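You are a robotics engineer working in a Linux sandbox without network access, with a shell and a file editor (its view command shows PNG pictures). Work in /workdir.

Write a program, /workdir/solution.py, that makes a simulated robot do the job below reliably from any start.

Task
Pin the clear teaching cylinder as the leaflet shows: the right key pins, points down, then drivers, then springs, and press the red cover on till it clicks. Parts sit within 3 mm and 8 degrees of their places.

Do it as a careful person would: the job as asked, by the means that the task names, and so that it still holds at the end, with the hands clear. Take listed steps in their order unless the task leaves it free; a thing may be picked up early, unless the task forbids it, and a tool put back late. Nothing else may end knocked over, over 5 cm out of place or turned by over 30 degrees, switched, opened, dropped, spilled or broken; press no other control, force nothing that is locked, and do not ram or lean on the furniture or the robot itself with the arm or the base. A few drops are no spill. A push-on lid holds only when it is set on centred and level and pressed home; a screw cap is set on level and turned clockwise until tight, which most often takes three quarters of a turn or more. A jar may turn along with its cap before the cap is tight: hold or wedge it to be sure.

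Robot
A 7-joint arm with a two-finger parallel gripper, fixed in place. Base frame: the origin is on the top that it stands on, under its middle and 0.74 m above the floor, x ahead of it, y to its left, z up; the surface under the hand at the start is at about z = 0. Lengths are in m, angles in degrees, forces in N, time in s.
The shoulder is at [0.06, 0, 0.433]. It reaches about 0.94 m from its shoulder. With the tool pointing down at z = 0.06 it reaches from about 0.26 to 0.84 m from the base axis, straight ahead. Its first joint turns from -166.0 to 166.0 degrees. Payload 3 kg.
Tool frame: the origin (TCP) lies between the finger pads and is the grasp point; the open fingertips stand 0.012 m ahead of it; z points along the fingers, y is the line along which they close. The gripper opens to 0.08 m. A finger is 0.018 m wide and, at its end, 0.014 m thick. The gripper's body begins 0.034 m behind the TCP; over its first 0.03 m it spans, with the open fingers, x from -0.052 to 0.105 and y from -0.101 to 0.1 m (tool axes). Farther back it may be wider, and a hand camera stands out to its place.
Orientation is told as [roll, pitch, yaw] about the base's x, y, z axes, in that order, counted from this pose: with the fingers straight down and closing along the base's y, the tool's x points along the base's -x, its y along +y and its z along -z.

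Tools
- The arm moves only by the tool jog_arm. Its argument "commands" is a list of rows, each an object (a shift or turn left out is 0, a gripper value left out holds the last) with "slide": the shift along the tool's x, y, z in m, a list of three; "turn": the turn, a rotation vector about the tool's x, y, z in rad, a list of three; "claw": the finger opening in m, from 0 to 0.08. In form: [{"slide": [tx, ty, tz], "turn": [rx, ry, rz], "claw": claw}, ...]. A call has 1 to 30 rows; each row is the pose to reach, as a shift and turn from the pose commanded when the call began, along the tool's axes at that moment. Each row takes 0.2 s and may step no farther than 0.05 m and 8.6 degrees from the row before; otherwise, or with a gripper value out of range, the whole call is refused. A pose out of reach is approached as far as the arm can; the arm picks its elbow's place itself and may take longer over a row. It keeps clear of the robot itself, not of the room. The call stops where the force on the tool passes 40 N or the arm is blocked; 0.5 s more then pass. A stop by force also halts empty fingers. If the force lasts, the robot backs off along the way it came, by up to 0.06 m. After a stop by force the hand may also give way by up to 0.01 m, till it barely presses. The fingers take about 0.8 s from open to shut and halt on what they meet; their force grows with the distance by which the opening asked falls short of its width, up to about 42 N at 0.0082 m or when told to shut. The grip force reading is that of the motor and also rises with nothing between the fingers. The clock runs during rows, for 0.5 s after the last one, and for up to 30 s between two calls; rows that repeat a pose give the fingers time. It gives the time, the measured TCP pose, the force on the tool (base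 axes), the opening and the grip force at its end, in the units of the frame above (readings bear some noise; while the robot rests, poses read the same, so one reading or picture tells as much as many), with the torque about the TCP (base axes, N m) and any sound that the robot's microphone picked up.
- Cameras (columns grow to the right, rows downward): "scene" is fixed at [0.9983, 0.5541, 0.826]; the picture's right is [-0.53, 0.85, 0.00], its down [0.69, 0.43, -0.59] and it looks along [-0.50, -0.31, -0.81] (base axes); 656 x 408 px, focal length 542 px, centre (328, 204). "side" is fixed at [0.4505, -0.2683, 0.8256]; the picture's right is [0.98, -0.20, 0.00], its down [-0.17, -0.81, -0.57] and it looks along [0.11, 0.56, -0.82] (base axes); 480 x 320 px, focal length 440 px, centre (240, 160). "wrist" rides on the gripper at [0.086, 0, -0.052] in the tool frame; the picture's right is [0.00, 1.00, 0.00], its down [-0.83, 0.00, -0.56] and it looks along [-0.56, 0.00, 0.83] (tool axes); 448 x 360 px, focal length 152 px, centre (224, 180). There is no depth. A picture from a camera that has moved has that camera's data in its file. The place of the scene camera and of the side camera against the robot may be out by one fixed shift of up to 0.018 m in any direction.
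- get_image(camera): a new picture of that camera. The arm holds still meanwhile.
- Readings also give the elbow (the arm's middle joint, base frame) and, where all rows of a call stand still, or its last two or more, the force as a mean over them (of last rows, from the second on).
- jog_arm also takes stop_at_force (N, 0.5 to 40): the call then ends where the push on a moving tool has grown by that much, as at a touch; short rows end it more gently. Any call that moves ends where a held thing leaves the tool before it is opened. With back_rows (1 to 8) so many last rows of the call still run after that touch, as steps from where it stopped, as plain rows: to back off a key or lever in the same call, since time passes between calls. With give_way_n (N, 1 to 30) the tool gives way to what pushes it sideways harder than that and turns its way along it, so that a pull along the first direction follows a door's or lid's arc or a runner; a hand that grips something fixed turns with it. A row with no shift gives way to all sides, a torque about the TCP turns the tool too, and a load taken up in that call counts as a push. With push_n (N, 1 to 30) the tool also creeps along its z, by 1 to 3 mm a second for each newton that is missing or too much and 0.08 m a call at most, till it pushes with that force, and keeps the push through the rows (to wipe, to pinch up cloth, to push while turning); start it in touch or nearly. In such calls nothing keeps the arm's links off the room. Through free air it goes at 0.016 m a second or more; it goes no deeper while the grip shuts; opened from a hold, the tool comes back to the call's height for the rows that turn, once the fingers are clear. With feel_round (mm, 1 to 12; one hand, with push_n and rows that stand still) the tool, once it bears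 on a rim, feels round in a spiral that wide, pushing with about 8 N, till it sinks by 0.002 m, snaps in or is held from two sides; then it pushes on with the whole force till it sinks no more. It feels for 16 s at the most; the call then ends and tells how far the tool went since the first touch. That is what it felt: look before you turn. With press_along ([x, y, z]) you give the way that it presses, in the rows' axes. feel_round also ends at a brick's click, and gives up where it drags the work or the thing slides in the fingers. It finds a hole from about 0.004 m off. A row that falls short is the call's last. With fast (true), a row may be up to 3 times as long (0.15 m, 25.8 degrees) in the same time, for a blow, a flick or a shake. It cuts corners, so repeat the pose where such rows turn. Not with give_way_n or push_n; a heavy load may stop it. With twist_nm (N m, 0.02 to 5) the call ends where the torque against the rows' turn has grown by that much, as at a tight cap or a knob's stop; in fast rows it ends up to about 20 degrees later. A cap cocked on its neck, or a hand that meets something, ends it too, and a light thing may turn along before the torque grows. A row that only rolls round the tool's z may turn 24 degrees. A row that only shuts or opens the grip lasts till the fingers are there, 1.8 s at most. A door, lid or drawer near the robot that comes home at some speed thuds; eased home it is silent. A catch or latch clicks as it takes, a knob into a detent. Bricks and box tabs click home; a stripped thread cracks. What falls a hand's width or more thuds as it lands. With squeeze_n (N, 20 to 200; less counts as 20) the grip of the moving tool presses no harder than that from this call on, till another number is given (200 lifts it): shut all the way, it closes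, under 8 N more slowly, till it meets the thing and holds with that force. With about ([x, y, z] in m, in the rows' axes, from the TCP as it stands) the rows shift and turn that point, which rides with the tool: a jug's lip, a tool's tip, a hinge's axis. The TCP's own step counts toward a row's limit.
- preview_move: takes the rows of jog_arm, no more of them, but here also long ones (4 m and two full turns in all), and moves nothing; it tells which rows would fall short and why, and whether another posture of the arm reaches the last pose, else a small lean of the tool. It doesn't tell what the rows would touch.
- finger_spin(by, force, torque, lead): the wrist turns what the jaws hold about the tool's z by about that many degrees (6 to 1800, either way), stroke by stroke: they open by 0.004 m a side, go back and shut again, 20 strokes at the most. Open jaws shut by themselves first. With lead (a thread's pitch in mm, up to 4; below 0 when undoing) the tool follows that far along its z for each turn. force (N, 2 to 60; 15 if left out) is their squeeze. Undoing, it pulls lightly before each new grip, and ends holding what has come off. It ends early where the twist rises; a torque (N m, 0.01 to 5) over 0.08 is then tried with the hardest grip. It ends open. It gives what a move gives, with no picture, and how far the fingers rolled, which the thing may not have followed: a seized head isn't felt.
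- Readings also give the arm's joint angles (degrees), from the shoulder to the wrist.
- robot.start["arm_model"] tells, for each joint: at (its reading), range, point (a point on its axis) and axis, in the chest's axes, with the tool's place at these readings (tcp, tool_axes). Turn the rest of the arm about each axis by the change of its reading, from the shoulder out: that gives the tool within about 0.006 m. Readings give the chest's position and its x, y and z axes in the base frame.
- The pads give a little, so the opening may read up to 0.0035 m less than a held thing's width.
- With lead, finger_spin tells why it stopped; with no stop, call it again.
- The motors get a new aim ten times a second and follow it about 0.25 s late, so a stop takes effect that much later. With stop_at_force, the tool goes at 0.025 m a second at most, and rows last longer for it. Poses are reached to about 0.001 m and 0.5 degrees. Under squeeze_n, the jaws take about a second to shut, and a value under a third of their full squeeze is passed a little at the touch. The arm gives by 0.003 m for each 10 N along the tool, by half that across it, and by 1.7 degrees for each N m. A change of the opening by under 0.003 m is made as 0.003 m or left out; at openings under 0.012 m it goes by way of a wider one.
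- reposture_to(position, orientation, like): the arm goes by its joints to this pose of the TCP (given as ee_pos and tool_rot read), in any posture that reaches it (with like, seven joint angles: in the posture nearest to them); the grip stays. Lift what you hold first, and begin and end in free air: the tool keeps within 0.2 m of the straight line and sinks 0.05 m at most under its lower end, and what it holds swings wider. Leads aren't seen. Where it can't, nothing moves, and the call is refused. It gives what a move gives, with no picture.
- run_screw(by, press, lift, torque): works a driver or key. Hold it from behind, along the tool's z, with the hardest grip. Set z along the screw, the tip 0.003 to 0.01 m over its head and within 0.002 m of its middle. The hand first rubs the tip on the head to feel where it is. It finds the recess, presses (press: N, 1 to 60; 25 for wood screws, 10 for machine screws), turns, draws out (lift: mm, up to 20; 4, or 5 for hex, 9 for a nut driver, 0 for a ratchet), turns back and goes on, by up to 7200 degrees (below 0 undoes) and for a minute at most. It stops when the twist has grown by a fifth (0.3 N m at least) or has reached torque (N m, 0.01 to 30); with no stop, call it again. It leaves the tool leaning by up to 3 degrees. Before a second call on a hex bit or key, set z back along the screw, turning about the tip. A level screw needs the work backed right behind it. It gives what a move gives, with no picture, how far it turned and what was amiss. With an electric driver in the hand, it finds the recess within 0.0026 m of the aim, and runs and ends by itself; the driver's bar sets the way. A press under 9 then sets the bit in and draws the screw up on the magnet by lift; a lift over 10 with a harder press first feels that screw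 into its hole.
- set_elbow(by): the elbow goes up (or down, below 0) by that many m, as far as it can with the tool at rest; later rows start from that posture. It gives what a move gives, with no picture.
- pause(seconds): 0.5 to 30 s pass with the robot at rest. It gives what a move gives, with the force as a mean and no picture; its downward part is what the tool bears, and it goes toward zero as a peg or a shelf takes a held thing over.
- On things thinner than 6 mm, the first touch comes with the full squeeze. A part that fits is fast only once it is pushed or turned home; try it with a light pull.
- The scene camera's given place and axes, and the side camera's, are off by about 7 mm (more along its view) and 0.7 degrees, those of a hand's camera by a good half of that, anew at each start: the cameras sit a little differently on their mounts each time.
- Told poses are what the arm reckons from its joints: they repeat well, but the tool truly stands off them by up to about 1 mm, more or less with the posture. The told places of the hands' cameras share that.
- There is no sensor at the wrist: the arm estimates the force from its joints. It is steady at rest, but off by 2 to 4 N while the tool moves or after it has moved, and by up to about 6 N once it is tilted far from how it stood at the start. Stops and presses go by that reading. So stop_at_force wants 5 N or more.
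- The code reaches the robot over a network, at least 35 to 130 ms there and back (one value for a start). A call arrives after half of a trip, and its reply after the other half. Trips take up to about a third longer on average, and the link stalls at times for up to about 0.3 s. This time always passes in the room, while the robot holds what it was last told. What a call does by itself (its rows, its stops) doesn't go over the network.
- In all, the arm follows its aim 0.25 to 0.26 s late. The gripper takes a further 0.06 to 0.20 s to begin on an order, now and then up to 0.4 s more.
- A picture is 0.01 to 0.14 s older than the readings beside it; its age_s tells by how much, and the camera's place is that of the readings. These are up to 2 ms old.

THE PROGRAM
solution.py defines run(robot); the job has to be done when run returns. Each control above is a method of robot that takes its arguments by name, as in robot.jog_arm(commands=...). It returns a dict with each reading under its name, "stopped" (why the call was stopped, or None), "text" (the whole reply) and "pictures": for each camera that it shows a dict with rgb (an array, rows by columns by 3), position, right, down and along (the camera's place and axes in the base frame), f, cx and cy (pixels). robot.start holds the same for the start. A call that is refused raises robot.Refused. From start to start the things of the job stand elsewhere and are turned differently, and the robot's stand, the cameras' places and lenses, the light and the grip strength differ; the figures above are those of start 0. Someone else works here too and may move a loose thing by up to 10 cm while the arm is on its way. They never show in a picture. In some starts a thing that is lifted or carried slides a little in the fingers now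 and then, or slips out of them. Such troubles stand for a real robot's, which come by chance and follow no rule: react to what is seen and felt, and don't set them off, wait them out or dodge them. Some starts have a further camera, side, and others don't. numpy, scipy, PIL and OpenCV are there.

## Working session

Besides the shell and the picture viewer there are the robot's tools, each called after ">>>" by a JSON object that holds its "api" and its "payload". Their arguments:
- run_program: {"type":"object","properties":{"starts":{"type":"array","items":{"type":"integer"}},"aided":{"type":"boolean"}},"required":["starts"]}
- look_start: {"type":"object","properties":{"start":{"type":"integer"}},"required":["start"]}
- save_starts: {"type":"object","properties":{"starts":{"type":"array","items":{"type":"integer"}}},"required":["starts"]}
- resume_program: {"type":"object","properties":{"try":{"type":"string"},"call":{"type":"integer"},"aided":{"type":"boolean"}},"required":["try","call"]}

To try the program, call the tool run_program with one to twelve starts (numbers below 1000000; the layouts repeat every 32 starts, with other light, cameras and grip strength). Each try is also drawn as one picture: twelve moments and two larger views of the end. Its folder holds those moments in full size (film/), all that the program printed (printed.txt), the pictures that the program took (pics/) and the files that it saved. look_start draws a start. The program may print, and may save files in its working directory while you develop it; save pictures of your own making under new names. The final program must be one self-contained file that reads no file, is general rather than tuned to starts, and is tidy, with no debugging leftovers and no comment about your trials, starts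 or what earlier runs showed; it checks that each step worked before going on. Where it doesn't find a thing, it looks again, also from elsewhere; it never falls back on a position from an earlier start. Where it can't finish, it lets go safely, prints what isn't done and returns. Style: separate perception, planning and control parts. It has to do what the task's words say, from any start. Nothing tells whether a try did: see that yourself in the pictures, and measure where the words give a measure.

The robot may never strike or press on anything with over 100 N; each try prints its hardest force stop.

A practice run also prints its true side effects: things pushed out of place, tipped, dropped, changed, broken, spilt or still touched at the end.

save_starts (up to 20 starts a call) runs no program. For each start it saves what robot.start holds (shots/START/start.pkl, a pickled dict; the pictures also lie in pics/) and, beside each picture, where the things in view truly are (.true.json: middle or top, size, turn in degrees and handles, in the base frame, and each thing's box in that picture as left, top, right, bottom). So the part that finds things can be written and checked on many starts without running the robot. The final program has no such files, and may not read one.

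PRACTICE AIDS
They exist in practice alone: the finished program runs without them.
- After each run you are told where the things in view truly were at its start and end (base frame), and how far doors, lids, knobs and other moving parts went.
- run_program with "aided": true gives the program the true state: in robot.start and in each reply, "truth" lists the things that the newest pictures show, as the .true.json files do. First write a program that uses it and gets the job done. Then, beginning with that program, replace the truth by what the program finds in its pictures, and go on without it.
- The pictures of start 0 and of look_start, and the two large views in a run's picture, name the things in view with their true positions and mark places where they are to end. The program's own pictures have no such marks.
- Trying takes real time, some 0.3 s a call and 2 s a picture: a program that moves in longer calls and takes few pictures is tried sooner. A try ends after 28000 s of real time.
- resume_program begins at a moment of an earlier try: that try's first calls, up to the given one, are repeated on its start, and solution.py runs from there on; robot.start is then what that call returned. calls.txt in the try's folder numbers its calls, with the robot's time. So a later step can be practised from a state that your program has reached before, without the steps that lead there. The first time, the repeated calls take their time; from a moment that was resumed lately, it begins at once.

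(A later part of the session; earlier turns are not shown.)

View /workdir/v/o.png

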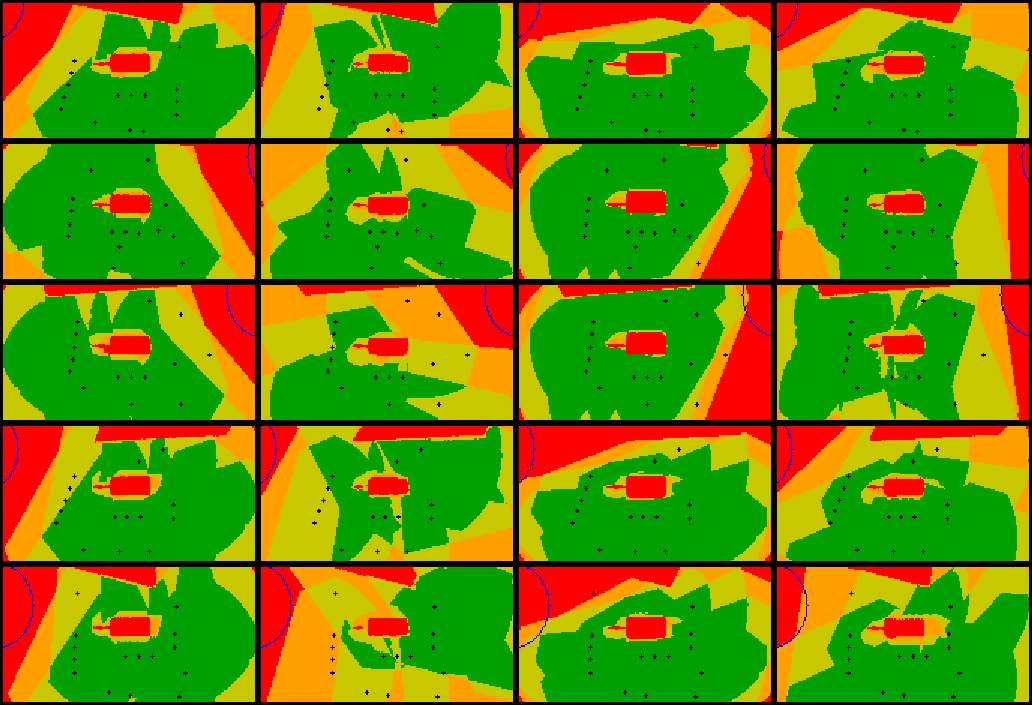

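```bash
cd /workdir; ls; wc -l src/*; cat build.sh
```

```text
__pycache__
body.py
body_a1.py
body_a2.py
body_c.py
body_d.py
body_n.py
body_r.py
body_s.py
body_t.py
build.sh
data.py
dev.py
devlog.py
devtrace.py
e1.py
e2.py
ed.py
geo.py
kin.py
lib0.py
mont.py
pics
rep.py
runs
sh.py
shots
solution.py
src
src_024
start0
t1.py
t10.py
t11.py
t12.py
t13.py
t2.py
t20.py
t21.py
t22.py
t23.py
t24.py
t25.py
t26.py
t27.py
t28.py
t29.py
t3.py
t30.py
t31.py
t32.py
t33.py
t34.py
t35.py
t36.py
t37.py
t38.py
t39.py
t4.py
t40.py
t41.py
t42.py
t43.py
t44.py
t45.py
t46.py
t47.py
t48.py
t49.py
t5.py
t50.py
t51.py
t52.py
t53.py
t54.py
t55.py
t56.py
t57.py
t58.py
t59.py
t6.py
t60.py
t61.py
t62.py
t63.py
t64.py
t65.py
t66.py
t67.py
t68.py
t69.py
t7.py
t70.py
t71.py
t72.py
t73.py
t74.py
t75.py
t76.py
t77.py
t78.py
t79.py
t8.py
t80.py
t81.py
t82.py
t83.py
t84.py
t85.py
t86.py
t87.py
t88.py
t89.py
t9.py
t90.py
t_cal.py
t_cal2.py
tab.py
tw.py
up.py
v
   275 src/a_head.py
   267 src/b_view.py
   117 src/c_cyl.py
    94 src/d_fix.py
    68 src/e_cover.py
   212 src/f_parts.py
   206 src/m_plan.py
   361 src/n_plan.py
   106 src/p_arm.py
   480 src/q_job.py
  2186 total
#!/bin/bash
cd /workdir; cat src/*.py > v/clean.py
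if [ "$1" = clean ]; then cp v/clean.py solution.py; else cat v/clean.py devlog.py devtrace.py ${1:-body.py} > solution.py; fi
python3 -m py_compile solution.py
```

```bash
cd /workdir; cat src/a_head* src/b_view*
```

```text
"""Pin a clear teaching cylinder: key pins, drivers, springs, then the cover.

The file has four parts: the shapes of the things, perception, planning and
control.  Lengths are in metres, angles in radians unless a name says otherwise.
"""
import itertools
import re
from dataclasses import dataclass, field, replace
from functools import cached_property

import cv2
import numpy as np
from scipy import ndimage
from scipy.optimize import least_squares, minimize
from scipy.spatial.transform import Rotation

# =============================================================================
# Shapes of the things
# =============================================================================

# The cylinder's frame: x runs from the key's bow along the row of chambers.
TOP_Z = 0.128                        # the face with the chambers' mouths
SHEAR_Z = 0.081                      # where the right key pins end
PITCH = 0.021
OUTLINE = np.array([0.1225, 0.025])  # the white line round that face
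RING_RADIUS = 0.0093                 # the brass ring round each mouth
PLATE_SIZE, PLATE_X = np.array([0.194, 0.109]), -0.012
BOW_CENTRE, BOW_RADIUS = np.array([-0.099, 0.0, 0.049]), 0.033
BARREL_CENTRE, BARREL_LENGTH, BARREL_RADIUS = np.array([0.0, 0.0, 0.050]), 0.134, 0.039
BOARD_Z = 0.010                      # height of the plate, the tray and the strips

TABLE_EDGE_Y = -0.25

TRAY_SIZE = np.array([0.180, 0.102])
STRIP_SIZE = np.array([0.211, 0.044])
SOCKET_Z = 0.004                     # floor of the sockets in the tray and the strips
COVER_SIZE = np.array([0.131, 0.033, 0.016])
COVER_CORNERS = np.array(list(itertools.product((-1, 1), repeat=3))) * COVER_SIZE / 2
COVER_WALL = 0.003
COVER_SEAT_Z = 0.129                 # its middle, once it is down over the cylinder's top
LEAFLET_SIZE, LEAFLET_LEAN = np.array([0.420, 0.297]), np.radians(30)

RADIUS = 0.007                       # of all pins and springs
POINT_LENGTH, POINT_RADIUS, BEVEL = 0.0042, 0.0028, 0.0013
LENGTH = {"orange": 0.019, "red": 0.022, "yellow": 0.025, "green": 0.028, "blue": 0.031,
          "purple": 0.034, "pink": 0.037, "driver": 0.022, "spring": 0.024}
KEY_PINS = ("green", "red", "purple", "yellow", "blue")  # the leaflet's order, from the bow

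HUE = {"red": -3, "orange": 22, "driver": 40, "yellow": 50, "green": 146,  # degrees
       "blue": -141, "purple": -86, "pink": -25}

UP = np.array([0.0, 0.0, 1.0])


def unit(v):
    return v / np.linalg.norm(v, axis=-1, keepdims=True)


def turn(axis, angle):
    """Rotation matrix about a named axis."""
    return Rotation.from_euler(axis, angle).as_matrix()


def heading(yaw):
    return np.array([np.cos(yaw), np.sin(yaw), 0.0])


def wrap(angle, period=2 * np.pi):
    return (angle + period / 2) % period - period / 2


def grid(*axes):
    return np.array(list(itertools.product(*axes)), float)


CIRCLE = np.array([heading(angle) for angle in np.radians(np.arange(0, 360, 15))])


@dataclass
class Flat:
    """The place of a thing that rests level."""
    x: float
    y: float
    yaw: float

    @property
    def axes(self):
        return turn("z", self.yaw)

    def at(self, local):
        """Base frame places of points given in the thing's frame."""
        return np.asarray(local, float) @ self.axes.T + [self.x, self.y, 0.0]

    def local(self, points):
        return (np.asarray(points, float) - [self.x, self.y, 0.0]) @ self.axes

    def covers(self, point, size):
        return bool((np.abs(self.local(point)[:2]) < size[:2] / 2).all())

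    def reversed(self):
        return Flat(self.x, self.y, wrap(self.yaw + np.pi))


@dataclass
class Solid:
    """The place of a thing that may lean: its middle and its axes."""
    centre: np.ndarray
    axes: np.ndarray

    def at(self, local):
        return np.asarray(local) @ self.axes.T + self.centre

    def changed(self, change):
        """Shifted along and turned about its own axes."""
        return Solid(self.at(change[:3]), self.axes @ Rotation.from_rotvec(change[3:6]).as_matrix())

    def moved(self, shift):
        return Solid(self.centre + shift, self.axes)

    @property
    def flat(self):
        return Flat(*self.centre[:2], np.arctan2(self.axes[1, 0], self.axes[0, 0]))


@dataclass(eq=False)
class Part:
    """A pin or a spring.  Its axis runs from the end that goes in first to the other."""
    kind: str
    centre: np.ndarray
    axis: np.ndarray = field(default_factory=UP.copy)
    score: float = 0.0  # how well it fits the pictures
    yellowness: float = 0.0
    is_doubtful: bool = False  # which end is its point could not be seen

    @property
    def length(self):
        return LENGTH[self.kind]

    @property
    def stands(self):
        return self.axis[2] > 0.99

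    @property
    def lies(self):
        return abs(self.axis[2]) < 0.1

    @property
    def leans(self):
        return not self.stands and not self.lies

    @property
    def half_height(self):
        return self.length / 2 * abs(self.axis[2]) + RADIUS * np.hypot(*self.axis[:2])

    @property
    def foot(self):
        return self.centre - self.axis * self.length / 2

    @property
    def head(self):
        return self.centre + self.axis * self.length / 2

    @property
    def axes(self):
        across = unit(np.cross(UP, self.axis) + [0, 1e-9, 0])
        return np.c_[np.cross(across, self.axis), across, self.axis]

    @property
    def solid(self):
        return Solid(self.centre, self.axes)

    def corners(self, sunk=0.0):
        """Points in its own frame that span the part, but for what is sunk in a socket."""
        half, bevel = self.length / 2, 0.0008 if self.kind == "spring" else BEVEL
        rings = [(RADIUS - bevel, half), (RADIUS, half - bevel)]
        if sunk or self.kind in ("driver", "spring"):
            rings += [(RADIUS, max(sunk, bevel) - half), (RADIUS - bevel, sunk - half)]
        else:
            rings += [(RADIUS, POINT_LENGTH - half), (POINT_RADIUS, -half)]
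        return np.concatenate([radius * CIRCLE + z * UP for radius, z in rings])

    def covers(self, point):
        """Whether a point lies so near, seen from above, that no other part can be there."""
        along = np.clip((point - self.centre) @ self.axis, -self.length / 2, self.length / 2)
        return np.linalg.norm((self.centre + along * self.axis - point)[:2]) < 1.6 * RADIUS

    def moved(self, shift):
        return replace(self, centre=self.centre + shift)

    def swung(self, about_vertical, upward=0.0):
        tipped = self.axes @ turn("y", -upward)[:, 2]
        return replace(self, axis=turn("z", about_vertical) @ tipped)

    def reversed(self):
        return replace(self, axis=-self.axis)


def chamber(index, z=TOP_Z):
    """A point on a chamber's axis, in the cylinder's frame."""
    return np.array([(index - 2) * PITCH, 0.0, z])


def seated(kind, index, cylinder):
    """A part where it belongs, in a chamber."""
    head = SHEAR_Z + {"driver": LENGTH["driver"], "spring": LENGTH["driver"] + LENGTH["spring"]}.get(kind, 0.0)
    return Part(kind, cylinder.at(chamber(index, head - LENGTH[kind] / 2)))


# The cover's frame: x runs along it, z out of its closed face.

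def extent(cover, direction):
    """The cover's size along that of its axes which is nearest to a direction."""
    return COVER_SIZE[np.abs(direction @ cover.axes).argmax()]


def is_face_up(cover):
    return cover.axes[2, 2] > 0.7


def stands_on_end(cover):
    return abs(cover.axes[2, 0]) > 0.7


def rolled(cover, angle):
    return cover.changed(np.array([0, 0, 0, angle, 0, 0]))


def settled(cover):
    """The cover as it would rest on the bare table, on the side that is lowest now."""
    index = np.abs(cover.axes[2]).argmax()
    top = cover.axes[:, index] * np.sign(cover.axes[2, index])
    righting = Rotation.from_rotvec(unit(np.cross(top, UP) + 1e-12) * np.arccos(min(top[2], 1.0)))
    return Solid(np.r_[cover.centre[:2], COVER_SIZE[index] / 2], righting.as_matrix() @ cover.axes)


def is_down(cover, cylinder):
    """Whether the cover has slipped over the cylinder's top on all sides."""
    rim = cylinder.local(cover.at(COVER_CORNERS[::2]))
    return np.abs(rim[:, :2].mean(0)).max() < 0.007 and TOP_Z - 0.012 < rim[:, 2].max() < TOP_Z - 0.002


@dataclass
class Bench:
    """What is known of the things on the table."""
    cylinder: Flat
    leaflet: Flat = None
    trays: list = field(default_factory=list)
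    strips: list = field(default_factory=list)
    cover: Solid = None
    parts: list = field(default_factory=list)
    guesses: list = field(default_factory=list)       # what else looks a bit like a spring
    failed_poses: list = field(default_factory=list)  # where the hand did not get to

    def forget(self, part):
        (self.parts if part in self.parts else self.guesses).remove(part)

    @property
    def dark_boards(self):
        """(place, size) of the cylinder's plate and the tray."""
        plate = Flat(*self.cylinder.at([PLATE_X, 0, 0])[:2], self.cylinder.yaw)
        return [(plate, PLATE_SIZE)] + [(tray, TRAY_SIZE) for tray in self.trays]

    @property
    def boards(self):
        return self.dark_boards + [(strip, STRIP_SIZE) for strip in self.strips]

    def resting(self, part):
        """The part at the height that it has on the table, on a board or in a socket."""
        floor = 0.0
        for index, (place, size) in enumerate(self.boards):
            if place.covers(part.centre, size):
                floor = SOCKET_Z if index and not part.lies else BOARD_Z
        return part.moved((floor + part.half_height - part.centre[2]) * UP)


# =============================================================================
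# Perception
# =============================================================================

def read_pixels(image, pixels):
    """An image's values at fractional pixels; zero outside it."""
    pixels = np.atleast_2d(np.clip(pixels, -10, 1e4)).astype(np.float32)
    rows = pixels.reshape(-1, *pixels.shape[-2:])
    values = cv2.remap(image, rows[..., 0], rows[..., 1], cv2.INTER_LINEAR)
    return values.reshape(pixels.shape[:-1] + image.shape[2:])


class View:
    """A picture with its camera.  `mount` corrects the told place and axes."""

    def __init__(self, picture, mount=None, hidden=None):
        self.rgb = np.ascontiguousarray(picture["rgb"], dtype=np.float32)
        u, _, vt = np.linalg.svd(np.array([picture[k] for k in ("right", "down", "along")]).T)
        self.told = np.array(picture["position"], float), u @ vt
        self.f = picture["f"]
        self.centre = np.array([picture["cx"], picture["cy"]]) - 0.5
        self.free = np.ones(self.rgb.shape[:2], np.float32)
        if hidden is not None:
            self.free[hidden] = 0.0
        self.set_mount(np.zeros(6) if mount is None else mount)

    def set_mount(self, mount):
        origin, axes = self.told
        self.origin = origin + axes @ mount[:3]
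        self.axes = axes @ Rotation.from_rotvec(mount[3:]).as_matrix()

    def project(self, points):
        local = (np.asarray(points) - self.origin) @ self.axes
        return local[..., :2] / np.maximum(local[..., 2:], 1e-4) * self.f + self.centre

    def rays(self, pixels):
        xy = (np.asarray(pixels, float) - self.centre) / self.f
        return np.concatenate([xy, np.ones_like(xy[..., :1])], -1) @ self.axes.T

    def on_level(self, pixels, z):
        rays = self.rays(pixels)
        return self.origin + rays * (z - self.origin[2]) / np.minimum(rays[..., 2:], -1e-3)

    def scale(self, point):
        """Pixels for each metre at a point."""
        return self.f / max((point - self.origin) @ self.axes[:, 2], 1e-3)

    def sample(self, image, points):
        """The values of a picture-sized array where the points appear; zero outside."""
        return read_pixels(image, self.project(points))

    def sees(self, points):
        return self.sample(self.free, points) > 0.99

    def hide(self, points):
        """Mask the part of the picture that a convex thing with these corners takes up."""
        depths = (points - self.origin) @ self.axes[:, 2] - 0.01
        cuts = [a + (b - a) * da / (da - db)
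                for (a, da), (b, db) in itertools.combinations(zip(points, depths), 2) if da * db < 0]
        corners = np.array(list(points[depths > 0]) + cuts)
        if len(corners) > 2:
            cv2.fillConvexPoly(self.free, cv2.convexHull(np.round(self.project(corners)).astype(np.int32)), 0.0)

    @property
    def white(self):
        return self.rgb.min(2)

    @property
    def grey(self):
        return self.rgb.mean(2)

    @property
    def brass(self):
        return self.rgb @ np.array([0.7, 0.3, -1.0], np.float32)

    @cached_property
    def tint(self):
        """Colour as a plane vector: its direction is the hue, its length the saturation."""
        tint = self.rgb @ np.float32([[1, 0], [-0.5, 0.866], [-0.5, -0.866]])
        grey = self.grey
        levels, sample = grey[self.free > 0][::5], tint[self.free > 0][::5]
        bands = np.array_split(np.argsort(levels), 6)[:5]
        for channel in (0, 1):  # most things are grey: take off the cast that they have at each brightness
            tint[..., channel] -= np.interp(grey, [np.median(levels[band]) for band in bands],
                                            [np.median(sample[band, channel]) for band in bands])
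        return tint / (self.rgb.max(2, keepdims=True) + 10)

    @cached_property
    def wire(self):
        """High where thin dark and bright lines lie close together, as in a spring."""
        tone, disc = np.log(self.grey + 10), cv2.getStructuringElement(cv2.MORPH_ELLIPSE, (5, 5))
        lines = cv2.morphologyEx(tone, cv2.MORPH_CLOSE, disc) - cv2.morphologyEx(tone, cv2.MORPH_OPEN, disc)
        grain = np.median(lines[self.free > 0])
        return np.tanh(np.maximum(blur(lines, 0.6) - grain, 0) / (0.06 + 2.5 * grain))

    def evidence(self, kind):
        """From 0 to 1, how much each pixel looks like a part of that kind."""
        if kind == "spring":
            return self.wire
        along, across = np.moveaxis(self.tint @ turn("z", np.radians(HUE[kind]))[:2, :2], 2, 0)
        return np.tanh(np.maximum(along - 0.7 * np.abs(across), 0) / 0.3).astype(np.float32)


def blur(image, sigma):
    return cv2.GaussianBlur(image, (0, 0), sigma)


class Chart:
    """A square patch of a level plane, on which pictures are laid out as seen from above."""

    def __init__(self, centre, half, cell):
        self.cell = cell
        self.corner = np.asarray(centre[:2]) - half
        steps = np.arange(int(2 * half / cell) + 1) * cell
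        self.x, self.y = np.meshgrid(self.corner[0] + steps, self.corner[1] + steps)

    def points(self, z):
        return np.stack([self.x, self.y, np.full_like(self.x, z)], -1)

    def lay_out(self, view, image, z):
        return view.sample(image, self.points(z))

    def read(self, chart, points):
        cells = (points[:, :2] - self.corner) / self.cell
        return ndimage.map_coordinates(chart, cells.T[::-1], order=1)

    def mean_over(self, chart, local, yaw):
        """At each cell, the chart's mean over a pattern of points turned by yaw."""
        cells = np.round((local @ turn("z", yaw).T)[:, :2] / self.cell).astype(int)
        reach = np.abs(cells).max()
        kernel = np.zeros((2 * reach + 1, 2 * reach + 1), np.float32)
        np.add.at(kernel, (cells[:, 1] + reach, cells[:, 0] + reach), 1.0 / len(cells))
        return cv2.filter2D(chart, -1, kernel, borderType=cv2.BORDER_CONSTANT)

    def best_places(self, score_at, yaws, count, apart):
        """The best (score, place) pairs, no two of them nearer than `apart`."""
        best = np.full(self.x.shape, -np.inf, np.float32)
        best_yaw = np.zeros_like(best)
        for yaw in yaws:
            score = score_at(yaw)
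            best_yaw[score > best] = yaw
            best = np.maximum(best, score)
        places = []
        for _ in range(count):
            i = np.unravel_index(best.argmax(), best.shape)
            places.append((float(best[i]), Flat(self.x[i], self.y[i], float(best_yaw[i]))))
            best[np.hypot(self.x - self.x[i], self.y - self.y[i]) < apart] = -np.inf
        return places


def rectangle_rim(size, spacing, corner=0.002):
    """Points along a rectangle's sides, and the outward normals there."""
    points, normals = [], []
    for axis, sign in itertools.product((0, 1), (-1, 1)):
        reach = size[1 - axis] / 2 - corner
        for along in np.linspace(-reach, reach, max(3, int(2 * reach / spacing))):
            point, normal = np.zeros(3), np.zeros(3)
            point[axis], point[1 - axis], normal[axis] = sign * size[axis] / 2, along, sign
            points.append(point)
            normals.append(normal)
    return np.array(points), np.array(normals)


def ridge_offsets(profiles, step, width, reach):
    """Offset and strength of the brightest line that crosses each profile."""
    sigma = width / step
    return peak_offsets(-ndimage.gaussian_filter1d(profiles, sigma, axis=1, order=2) * sigma ** 2,
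                        step, reach)


def peak_offsets(response, step, reach):
    """Offset from the middle and height of each row's peak; no height if it has none."""
    middle, span = response.shape[1] // 2, int(round(reach / step))
    index = response[:, middle - span:middle + span + 1].argmax(1) + middle - span
    before, peak, after = (response[np.arange(len(index)), index + k] for k in (-1, 0, 1))
    fine = np.clip(0.5 * (before - after) / np.minimum(before - 2 * peak + after, -1e-6), -1, 1)
    return (index - middle + fine) * step, np.where((peak >= before) & (peak >= after), peak, 0.0)


@dataclass
class Marks:
    """Pixels at which the lines of a model were found, with the lines' normals."""
    local: np.ndarray
    pixels: np.ndarray
    normals: np.ndarray

    @staticmethod
    def found(view, local, points, normals, tangents, offsets, good):
        along = view.project(points + 1e-4 * tangents) - view.project(points)
        across = unit(np.stack([along[:, 1], -along[:, 0]], 1) + 1e-12)
        pixels = view.project(points + offsets[:, None] * normals)
        return Marks(local[good], pixels[good], across[good])

    def misses(self, view, points):
        return ((view.project(points) - self.pixels) * self.normals).sum(1)


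def robust_fit(residuals, start, scale=0.3):
    return least_squares(residuals, start, loss="cauchy", f_scale=scale, x_scale=1e-3, max_nfev=60).x


def outline(view, solid, corners, spacing):
    """Points of a convex thing (its own frame) on its outline in a view, and the normals there."""
    pixels = view.project(solid.at(corners))
    hull = cv2.convexHull(pixels.astype(np.float32), returnPoints=False)[:, 0]
    sides = pixels[np.roll(hull, -1)] - pixels[hull]
    ends = np.r_[0, np.cumsum(np.linalg.norm(sides, axis=1))]
    along = np.interp(np.linspace(0, ends[-1], int(np.clip(ends[-1] / spacing, 24, 300)), endpoint=False),
                      ends, np.arange(len(ends)))
    side, share = along.astype(int), (along % 1)[:, None]
    return (corners[hull[side]] * (1 - share) + corners[np.roll(hull, -1)[side]] * share,
            unit(sides[side, ::-1] * [1, -1] + 1e-12))


def mark_outline(view, image, solid, corners, reach):
    """Find where an image falls off across a thing's outline; also how many points were in sight."""
    step = 0.25
    local, normals = outline(view, solid, corners, 2.0)
    pixels = view.project(solid.at(local))
    lines = pixels[:, None] + np.arange(-reach - 2, reach + 2.1, step)[None, :, None] * normals[:, None]
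    falls = -ndimage.gaussian_filter1d(read_pixels(image, lines), 0.7 / step, axis=1, order=1) / step
    offsets, strength = peak_offsets(falls, step, reach)
    seen = (read_pixels(view.free, lines) > 0.99).all(1)
    good = seen & (strength > 4.0)
    return Marks(local[good], (pixels + offsets[:, None] * normals)[good], normals[good]), seen.sum()


def fit_outline(views, stages, guess, corners, leeway):
    """A convex thing near a guess, and by how many pixels each point of its outline is missed.

    The guess may be off by about `leeway` along and about its axes.  Each stage gives the
    views' images, how far from the outline to search in them, and the size of a fair miss.
    """
    def misses(x):
        solid = guess.changed(x * leeway)
        return np.concatenate([m.misses(view, solid.at(m.local)) for view, (m, _) in zip(views, found)])

    x = np.zeros(6)
    for images, reach, scale in stages:
        found = [mark_outline(view, image, guess.changed(x * leeway), corners, reach)
                 for view, image in zip(views, images)]
        if sum(len(marks.local) for marks, _ in found) < 20:
            return guess, np.array([np.inf])
        for _ in range(3):
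            weights = 1 / np.hypot(1, misses(x) / scale)
            x = least_squares(lambda x: np.r_[weights * misses(x), x], x).x
    unmarked = sum(seen - len(marks.local) for marks, seen in found)
    return guess.changed(x * leeway), np.r_[np.abs(misses(x)), [np.inf] * unmarked]


def hand_view(picture, pose, gap, mount):
    """A view from the hand camera, placed by the tool's pose, with the palm and the fingers masked."""
    def seated(origin, axes):
        return dict(picture, position=origin, right=axes[:, 0], down=axes[:, 1], along=axes[:, 2])

    bare = View(seated(CAMERA_PLACE, CAMERA_AXES), mount)
    hidden = np.zeros(bare.free.shape, np.uint8)
    hidden[int(bare.project([0.022, 0.0, -0.032])[1]):] = 1
    for side in (-1, 1):
        for part in (FINGER[:, 2] > -0.0091, FINGER[:, 2] < -0.0089):
            corners = bare.project((FINGER[part] + [0, gap / 2, 0]) * [1, side, 1])
            cv2.fillConvexPoly(hidden, cv2.convexHull(np.round(corners).astype(np.int32)), 1)
    margin = 5 if mount.any() else 15
    return View(seated(pose.at(CAMERA_PLACE), pose.axes @ CAMERA_AXES), mount,
                cv2.dilate(hidden, np.ones((margin, margin), np.uint8)) > 0)
```

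```bash
cd /workdir; cat src/c_cyl* src/d_fix* src/e_cover*
```

```text
# ---- The cylinder -----------------------------------------------------------

def top_pattern():
    """Points and normals of the white outline and the brass rings, and which are brass."""
    points, normals = rectangle_rim(OUTLINE, 0.0025)
    angles = np.radians(np.r_[np.linspace(28, 152, 12), np.linspace(208, 332, 12)])
    radial = np.array([heading(a) for a in angles])
    rings = np.concatenate([chamber(k, 0.0) + RING_RADIUS * radial for k in range(5)])
    is_ring = np.arange(len(points) + len(rings)) >= len(points)
    return np.r_[points, rings] + TOP_Z * UP, np.r_[normals, np.tile(radial, (5, 1))], is_ring


TOP_POINTS, TOP_NORMALS, IS_RING = top_pattern()


def search_cylinder(view, centre, half, count=1):
    """Likely places of the cylinder in a patch, each with a score of about 0 to 1."""
    chart = Chart(centre, half, 0.0015)
    lines = []
    for image, full in ((view.white, 20.0), (view.brass, 8.0)):
        laid = chart.lay_out(view, image, TOP_Z)
        ridges = np.clip((blur(laid, 0.6) - blur(laid, 2.0)) / full, -1, 1)
        lines.append(ridges * (chart.lay_out(view, view.free, TOP_Z) > 0.99))
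    rings = TOP_POINTS[IS_RING]
    sides = [TOP_POINTS[~IS_RING & (sign * TOP_POINTS[:, 1] > 0)] for sign in (-1, 1)]

    def score_at(yaw):
        terms = [chart.mean_over(lines[0], side, yaw) for side in sides]
        terms.append(chart.mean_over(lines[1], rings, yaw))
        return np.cbrt(np.prod(np.maximum(terms, 0), 0))

    places = chart.best_places(score_at, np.radians(np.arange(0, 180, 2.0)), count, 0.06)
    return [(score, bow_first(view, place)) for score, place in places]


def bow_first(view, place):
    """Of the two ways round, the one that has the key's bow where it is seen."""
    angles = np.linspace(0, np.pi, 15)
    arc = np.stack([np.cos(angles), 0 * angles, np.sin(angles)], 1)
    bow = np.concatenate([BOW_CENTRE + share * BOW_RADIUS * arc for share in (0.5, 0.7, 0.9)])
    brass = view.brass - np.median(view.brass)
    return max((place, place.reversed()), key=lambda p: np.median(view.sample(brass, p.at(bow))))


def mark_top(view, points, normals, reach):
    """Find the outline and the rings near the given points of the cylinder's top."""
    step = 0.00025
    across = np.arange(-reach - 0.003, reach + 0.003 + step / 2, step)
    lines = points[:, None] + across[None, :, None] * normals[:, None]
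    profiles = np.where(IS_RING[:, None], view.sample(view.brass, lines), view.sample(view.white, lines))
    offsets, strength = ridge_offsets(profiles, step, 0.0008, reach)
    seen = view.sees(lines).all(1)
    good = seen & (strength > np.where(IS_RING, 3.0, 6.0))
    return Marks.found(view, TOP_POINTS, points, normals, np.cross(normals, UP), offsets, good), seen


def fit_cylinder(view, guess, reach=0.012, free_height=False):
    """The cylinder's place near a guess, with the marks that show it; None if it isn't there."""
    lines = [np.clip((image - blur(image, 2.5)) / full, -1, 1)
             for image, full in ((view.white, 20.0), (view.brass, 10.0))]
    steps = np.arange(-reach, reach + 1e-6, 0.001)
    lifts = np.arange(-0.012, 0.0121, 0.002) if free_height else [0.0]
    shifts = np.array(list(itertools.product(steps, steps, [0.0])))
    best = -np.inf, None
    for lift, swing in itertools.product(lifts, np.radians([-4, -2, 0, 2, 4])):
        points = replace(guess, yaw=guess.yaw + swing).at(TOP_POINTS[::3] + lift * UP) + shifts[:, None]
        ring = IS_RING[::3]
        score = view.sample(lines[0], points[:, ~ring]).sum(1) + view.sample(lines[1], points[:, ring]).sum(1)
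        if score.max() > best[0]:
            dx, dy, _ = shifts[score.argmax()]
            best = score.max(), np.array([guess.x + dx, guess.y + dy, guess.yaw + swing, lift])

    def misses(x):
        lift_penalty = 0.0 if free_height else x[3] / 0.002
        return np.r_[marks.misses(view, Flat(*x[:3]).at(marks.local + x[3] * UP)), lift_penalty]

    x = best[1]
    for search in (0.002, 0.001):
        place = Flat(*x[:3])
        marks, seen = mark_top(view, place.at(TOP_POINTS + x[3] * UP), TOP_NORMALS @ place.axes.T, search)
        if len(marks.local) < 50:
            return None
        x = robust_fit(misses, x)
    if (np.abs(misses(x)) < 0.5).sum() < max(45, 0.45 * seen.sum()):
        return None
    return Flat(*x[:3]), marks


def calibrate_mount(views, all_marks, guess):
    """The hand camera's true seat on its mount, and the cylinder's place, from several views."""
    def misses(x):
        terms = []
        for view, marks in zip(views, all_marks):
            view.set_mount(x[3:])
            terms.append(marks.misses(view, Flat(*x[:3]).at(marks.local)))
        return np.concatenate(terms)

    x = np.r_[guess.x, guess.y, guess.yaw, np.zeros(6)]
    for scale in (10.0, 2.0, 0.5, 0.3, 0.3):
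        weights = 1 / np.hypot(1, misses(x) / scale)
        x = least_squares(lambda x: np.r_[weights * misses(x), x[3:] / 0.005], x, x_scale=1e-3).x
    return x[3:], Flat(*x[:3]), float(np.median(np.abs(misses(x))))


def calibrate(shots, guess):
    """The mount and the cylinder's place from pictures of the hand camera; None if they don't agree."""
    mount = np.zeros(6)
    for first in (True, False, False):
        views = [hand_view(*shot, mount) for shot in (shots[:4] if first else shots)]
        fits = [fit_cylinder(view, guess, 0.016 if first else 0.004, first) for view in views]
        seen = [(view, fit[1]) for view, fit in zip(views, fits) if fit]
        if len(seen) < (2 if first else 3):
            return None
        mount, guess, miss = calibrate_mount(*zip(*seen), guess)
    return (mount, guess) if miss < 0.35 else None


# ---- The leaflet, the tray and the strips -------------------------------------

def on_leaflet(flat_points):
    """From (across, up from the middle) on the sheet to the leaflet's frame."""
    rise = flat_points[:, 1] + LEAFLET_SIZE[1] / 2
    return np.stack([flat_points[:, 0], rise * np.sin(LEAFLET_LEAN), rise * np.cos(LEAFLET_LEAN)], 1)


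def find_leaflet(views, centre):
    """The place of the leaflet's lower edge: a pale sheet that faces the work."""
    rim, normals = rectangle_rim(LEAFLET_SIZE, 0.02, 0.02)
    papers = [cv2.morphologyEx(v.rgb[..., :2].mean(2), cv2.MORPH_CLOSE, np.ones((3, 3))) for v in views]

    def scores(places, band):
        cos, sin = np.cos(places[:, 2:]), np.sin(places[:, 2:])
        ends = []
        for local in (on_leaflet(rim - band * normals), on_leaflet(rim + band * normals)):
            ends.append(np.stack([places[:, :1] + cos * local[:, 0] - sin * local[:, 1],
                                  places[:, 1:2] + sin * local[:, 0] + cos * local[:, 1],
                                  local[:, 2] + 0 * cos], -1))
        total = 0.0
        for view, paper in zip(views, papers):
            inside, outside = (view.sample(paper, end) for end in ends)
            contrast = np.clip((inside - outside) / (inside + 1) / 0.2, -1, 1)
            total = total + (contrast * view.sees(ends[0]) * view.sees(ends[1])).mean(1)
        return total

    steps = np.arange(-0.42, 0.421, 0.02)
    places = grid(steps, steps, np.radians(np.arange(0, 360, 6.0)))
    away = np.sum(places[:, :2] * np.c_[-np.sin(places[:, 2]), np.cos(places[:, 2])], 1)
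    places = places[(away > 0.07) & (np.hypot(places[:, 0], places[:, 1]) < 0.42)] + [*centre[:2], 0]
    for band, keep in ((0.02, 12), (0.01, 4), (0.005, 1)):
        score = np.concatenate([scores(chunk, band) for chunk in np.array_split(places, len(places) // 5000 + 1)])
        best = places[np.argsort(-score)[:keep]]
        near = np.linspace(-band, band, 7)
        places = (best[:, None] + grid(near, near, near * 4)).reshape(-1, 3)
    return Flat(*best[0])


def leaflet_corners(place, margin=0.0):
    """The sheet's corners, with a margin on all sides but the lower."""
    signs = np.array([(-1, -1), (1, -1), (1, 1), (-1, 1)])
    return place.at(on_leaflet(signs * (LEAFLET_SIZE / 2 + margin) + [0, margin]))


def mosaic(views, chart, z):
    """The views' weighted median on a level plane, in which all that stands on it fades."""
    points = chart.points(z)
    colours = np.array([view.sample(view.rgb, points) for view in views])
    weights = np.array([view.sees(points) * unit(points - view.origin)[..., 2] ** 4 for view in views])
    order = np.argsort(colours.mean(3), 0)
    shares = np.cumsum(np.take_along_axis(weights, order, 0), 0)
    middle = np.take_along_axis(order, (shares < shares[-1] / 2).sum(0)[None], 0)
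    seen = shares[-1] > 1e-3
    return np.take_along_axis(colours, middle[..., None], 0)[0] * seen[..., None], seen


def find_boards(chart, contrast, size, count):
    """(score, place) of the rectangles in which a chart is higher than on each of their sides."""
    rim, normals = rectangle_rim(size, 0.004, 0.006)
    sides = [(normals == normal).all(1) for normal in np.unique(normals, axis=0)]
    smooth = blur(contrast, 0.7)

    def score_at(yaw):
        steps = [chart.mean_over(smooth, (rim - 0.004 * normals)[side], yaw)
                 - chart.mean_over(smooth, (rim + 0.004 * normals)[side], yaw) for side in sides]
        return np.prod(np.maximum(steps, 0), 0) ** 0.25

    def blurriness(x):
        inside, outside = (chart.read(smooth, Flat(x[0], x[1], 10 * x[2]).at(rim + band * normals))
                           for band in (-0.002, 0.002))
        return -np.mean(inside - outside)

    boards = []
    for score, place in chart.best_places(score_at, np.radians(np.arange(0, 180, 3.0)), count, 0.07):
        start = np.array([place.x, place.y, place.yaw / 10])
        x = minimize(blurriness, start, method="Nelder-Mead",
                     options={"initial_simplex": start + 0.002 * np.eye(4, 3), "xatol": 1e-4}).x
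        boards.append((score, Flat(x[0], x[1], 10 * x[2])))
    return boards


def find_holders(views, cylinder):
    """The places of the dark tray and of the pale strips, as far as they are seen."""
    chart = Chart([cylinder.x, cylinder.y], 0.42, 0.003)
    rgb, seen = mosaic(views, chart, BOARD_Z)
    grey = rgb.mean(2) + 5
    tone = np.log(grey / np.median(grey[seen])) * seen
    off_plate = (np.abs(cylinder.local(chart.points(0))[..., :2] - [PLATE_X, 0]) > PLATE_SIZE / 2).any(2)
    trays = find_boards(chart, np.clip(-tone / 0.3, -1, 1) * off_plate, TRAY_SIZE, 1)
    strips = find_boards(chart, np.clip(tone / 0.4, -1, 1), STRIP_SIZE, 2)
    return [place for score, place in trays if score > 0.3], [place for score, place in strips if score > 0.3]


# ---- The cover ----------------------------------------------------------------

# By about how much the cover may be off a guess: along its axes, then about them.
ANYHOW = np.array([0.010, 0.010, 0.005, 0.15, 0.05, 0.10])


def leeway_against(cover, normal, slide, spin):
    """The same for a cover that bears on a flat face, on which it may only slide and spin."""
    bearing = np.abs(normal @ cover.axes).round()
    return np.r_[slide * (1 - 0.9 * bearing), spin * (0.1 + 0.9 * bearing)]


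def redness(rgb, full):
    """From 0 for the picture's usual colour to 1 where red stands out by the share `full`."""
    share = (rgb[..., 0] - rgb[..., 1]) / (rgb[..., 0] + rgb[..., 1] + 10)
    return np.clip((share - np.median(share[rgb[..., 0] > 0])) / full, 0, 1)


def search_cover(views, centre, half, height):
    """Roughly, the cover in a patch, if its middle is at about that height; None if it isn't there."""
    chart = Chart(centre, half, 0.003)
    red = redness(mosaic(views, chart, height + COVER_SIZE[2] / 2)[0], 0.25)
    score, place = find_boards(chart, red, COVER_SIZE[:2], 1)[0]
    return Solid(place.at(height * UP), place.axes) if score > 0.3 else None


def fit_cover(views, guess, leeway):
    """The cover near a guess; None if it isn't there."""
    coarse = [100 * redness(view.rgb, 0.14) for view in views]
    fine = [view.rgb[..., 0] - view.rgb[..., 1:].mean(2) for view in views]
    stages = (coarse, 14, 4.0), (coarse, 6, 1.5), (fine, 2, 0.6), (fine, 1.5, 0.3)
    cover, misses = fit_outline(views, stages, guess, COVER_CORNERS, leeway)
    return cover if (misses < 0.8).mean() > 0.7 else None


def fit_on_table(views, guess):
    """The cover on the bare table: as guessed, or else rolled on to its next side."""
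    covers = (fit_cover(views, cover, leeway_against(cover, UP, 0.010, 0.10))
              for cover in (guess, settled(rolled(guess, np.pi / 2))))
    return next(filter(None, covers), None)


def fit_in_hand(view, guess, pose):
    """The held cover, as it may have slid or tipped in the fingers."""
    return (fit_cover([view], guess, leeway_against(guess, pose.axes[:, 1], 0.003, 0.04))
            or fit_cover([view], guess, ANYHOW))


def hollowness(view, cover, side):
    """How much one of the cover's broad faces darkens or brightens just inside its rim."""
    rim, normals = rectangle_rim(COVER_SIZE, 0.003, 0.008)
    wall, inside = (cover.at(rim - share * COVER_WALL * normals + side * COVER_SIZE[2] / 2 * UP) for share in (0.6, 1.5))
    steps = np.log((view.sample(view.rgb, wall)[:, 0] + 5) / (view.sample(view.rgb, inside)[:, 0] + 5))
    return np.median(np.r_[np.abs(steps[view.sees(wall) & view.sees(inside)]), 0.0])


def refit_cover(view, guess):
    """The cover where it has been put down or has fallen, with its closed face told from its hollow."""
    is_on_table = guess.centre[2] < extent(guess, UP) / 2 + 0.002
    cover = (is_on_table and fit_on_table([view], guess)) or fit_cover([view], guess, ANYHOW)
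    if cover is None or stands_on_end(cover):
        return cover
    facing = unit(view.origin - cover.centre) @ cover.axes[:, 2]
    if abs(facing) > 0.4 and (hollowness(view, cover, np.sign(facing)) > 0.12) == (facing > 0):
        return rolled(cover, np.pi)
    return cover
```

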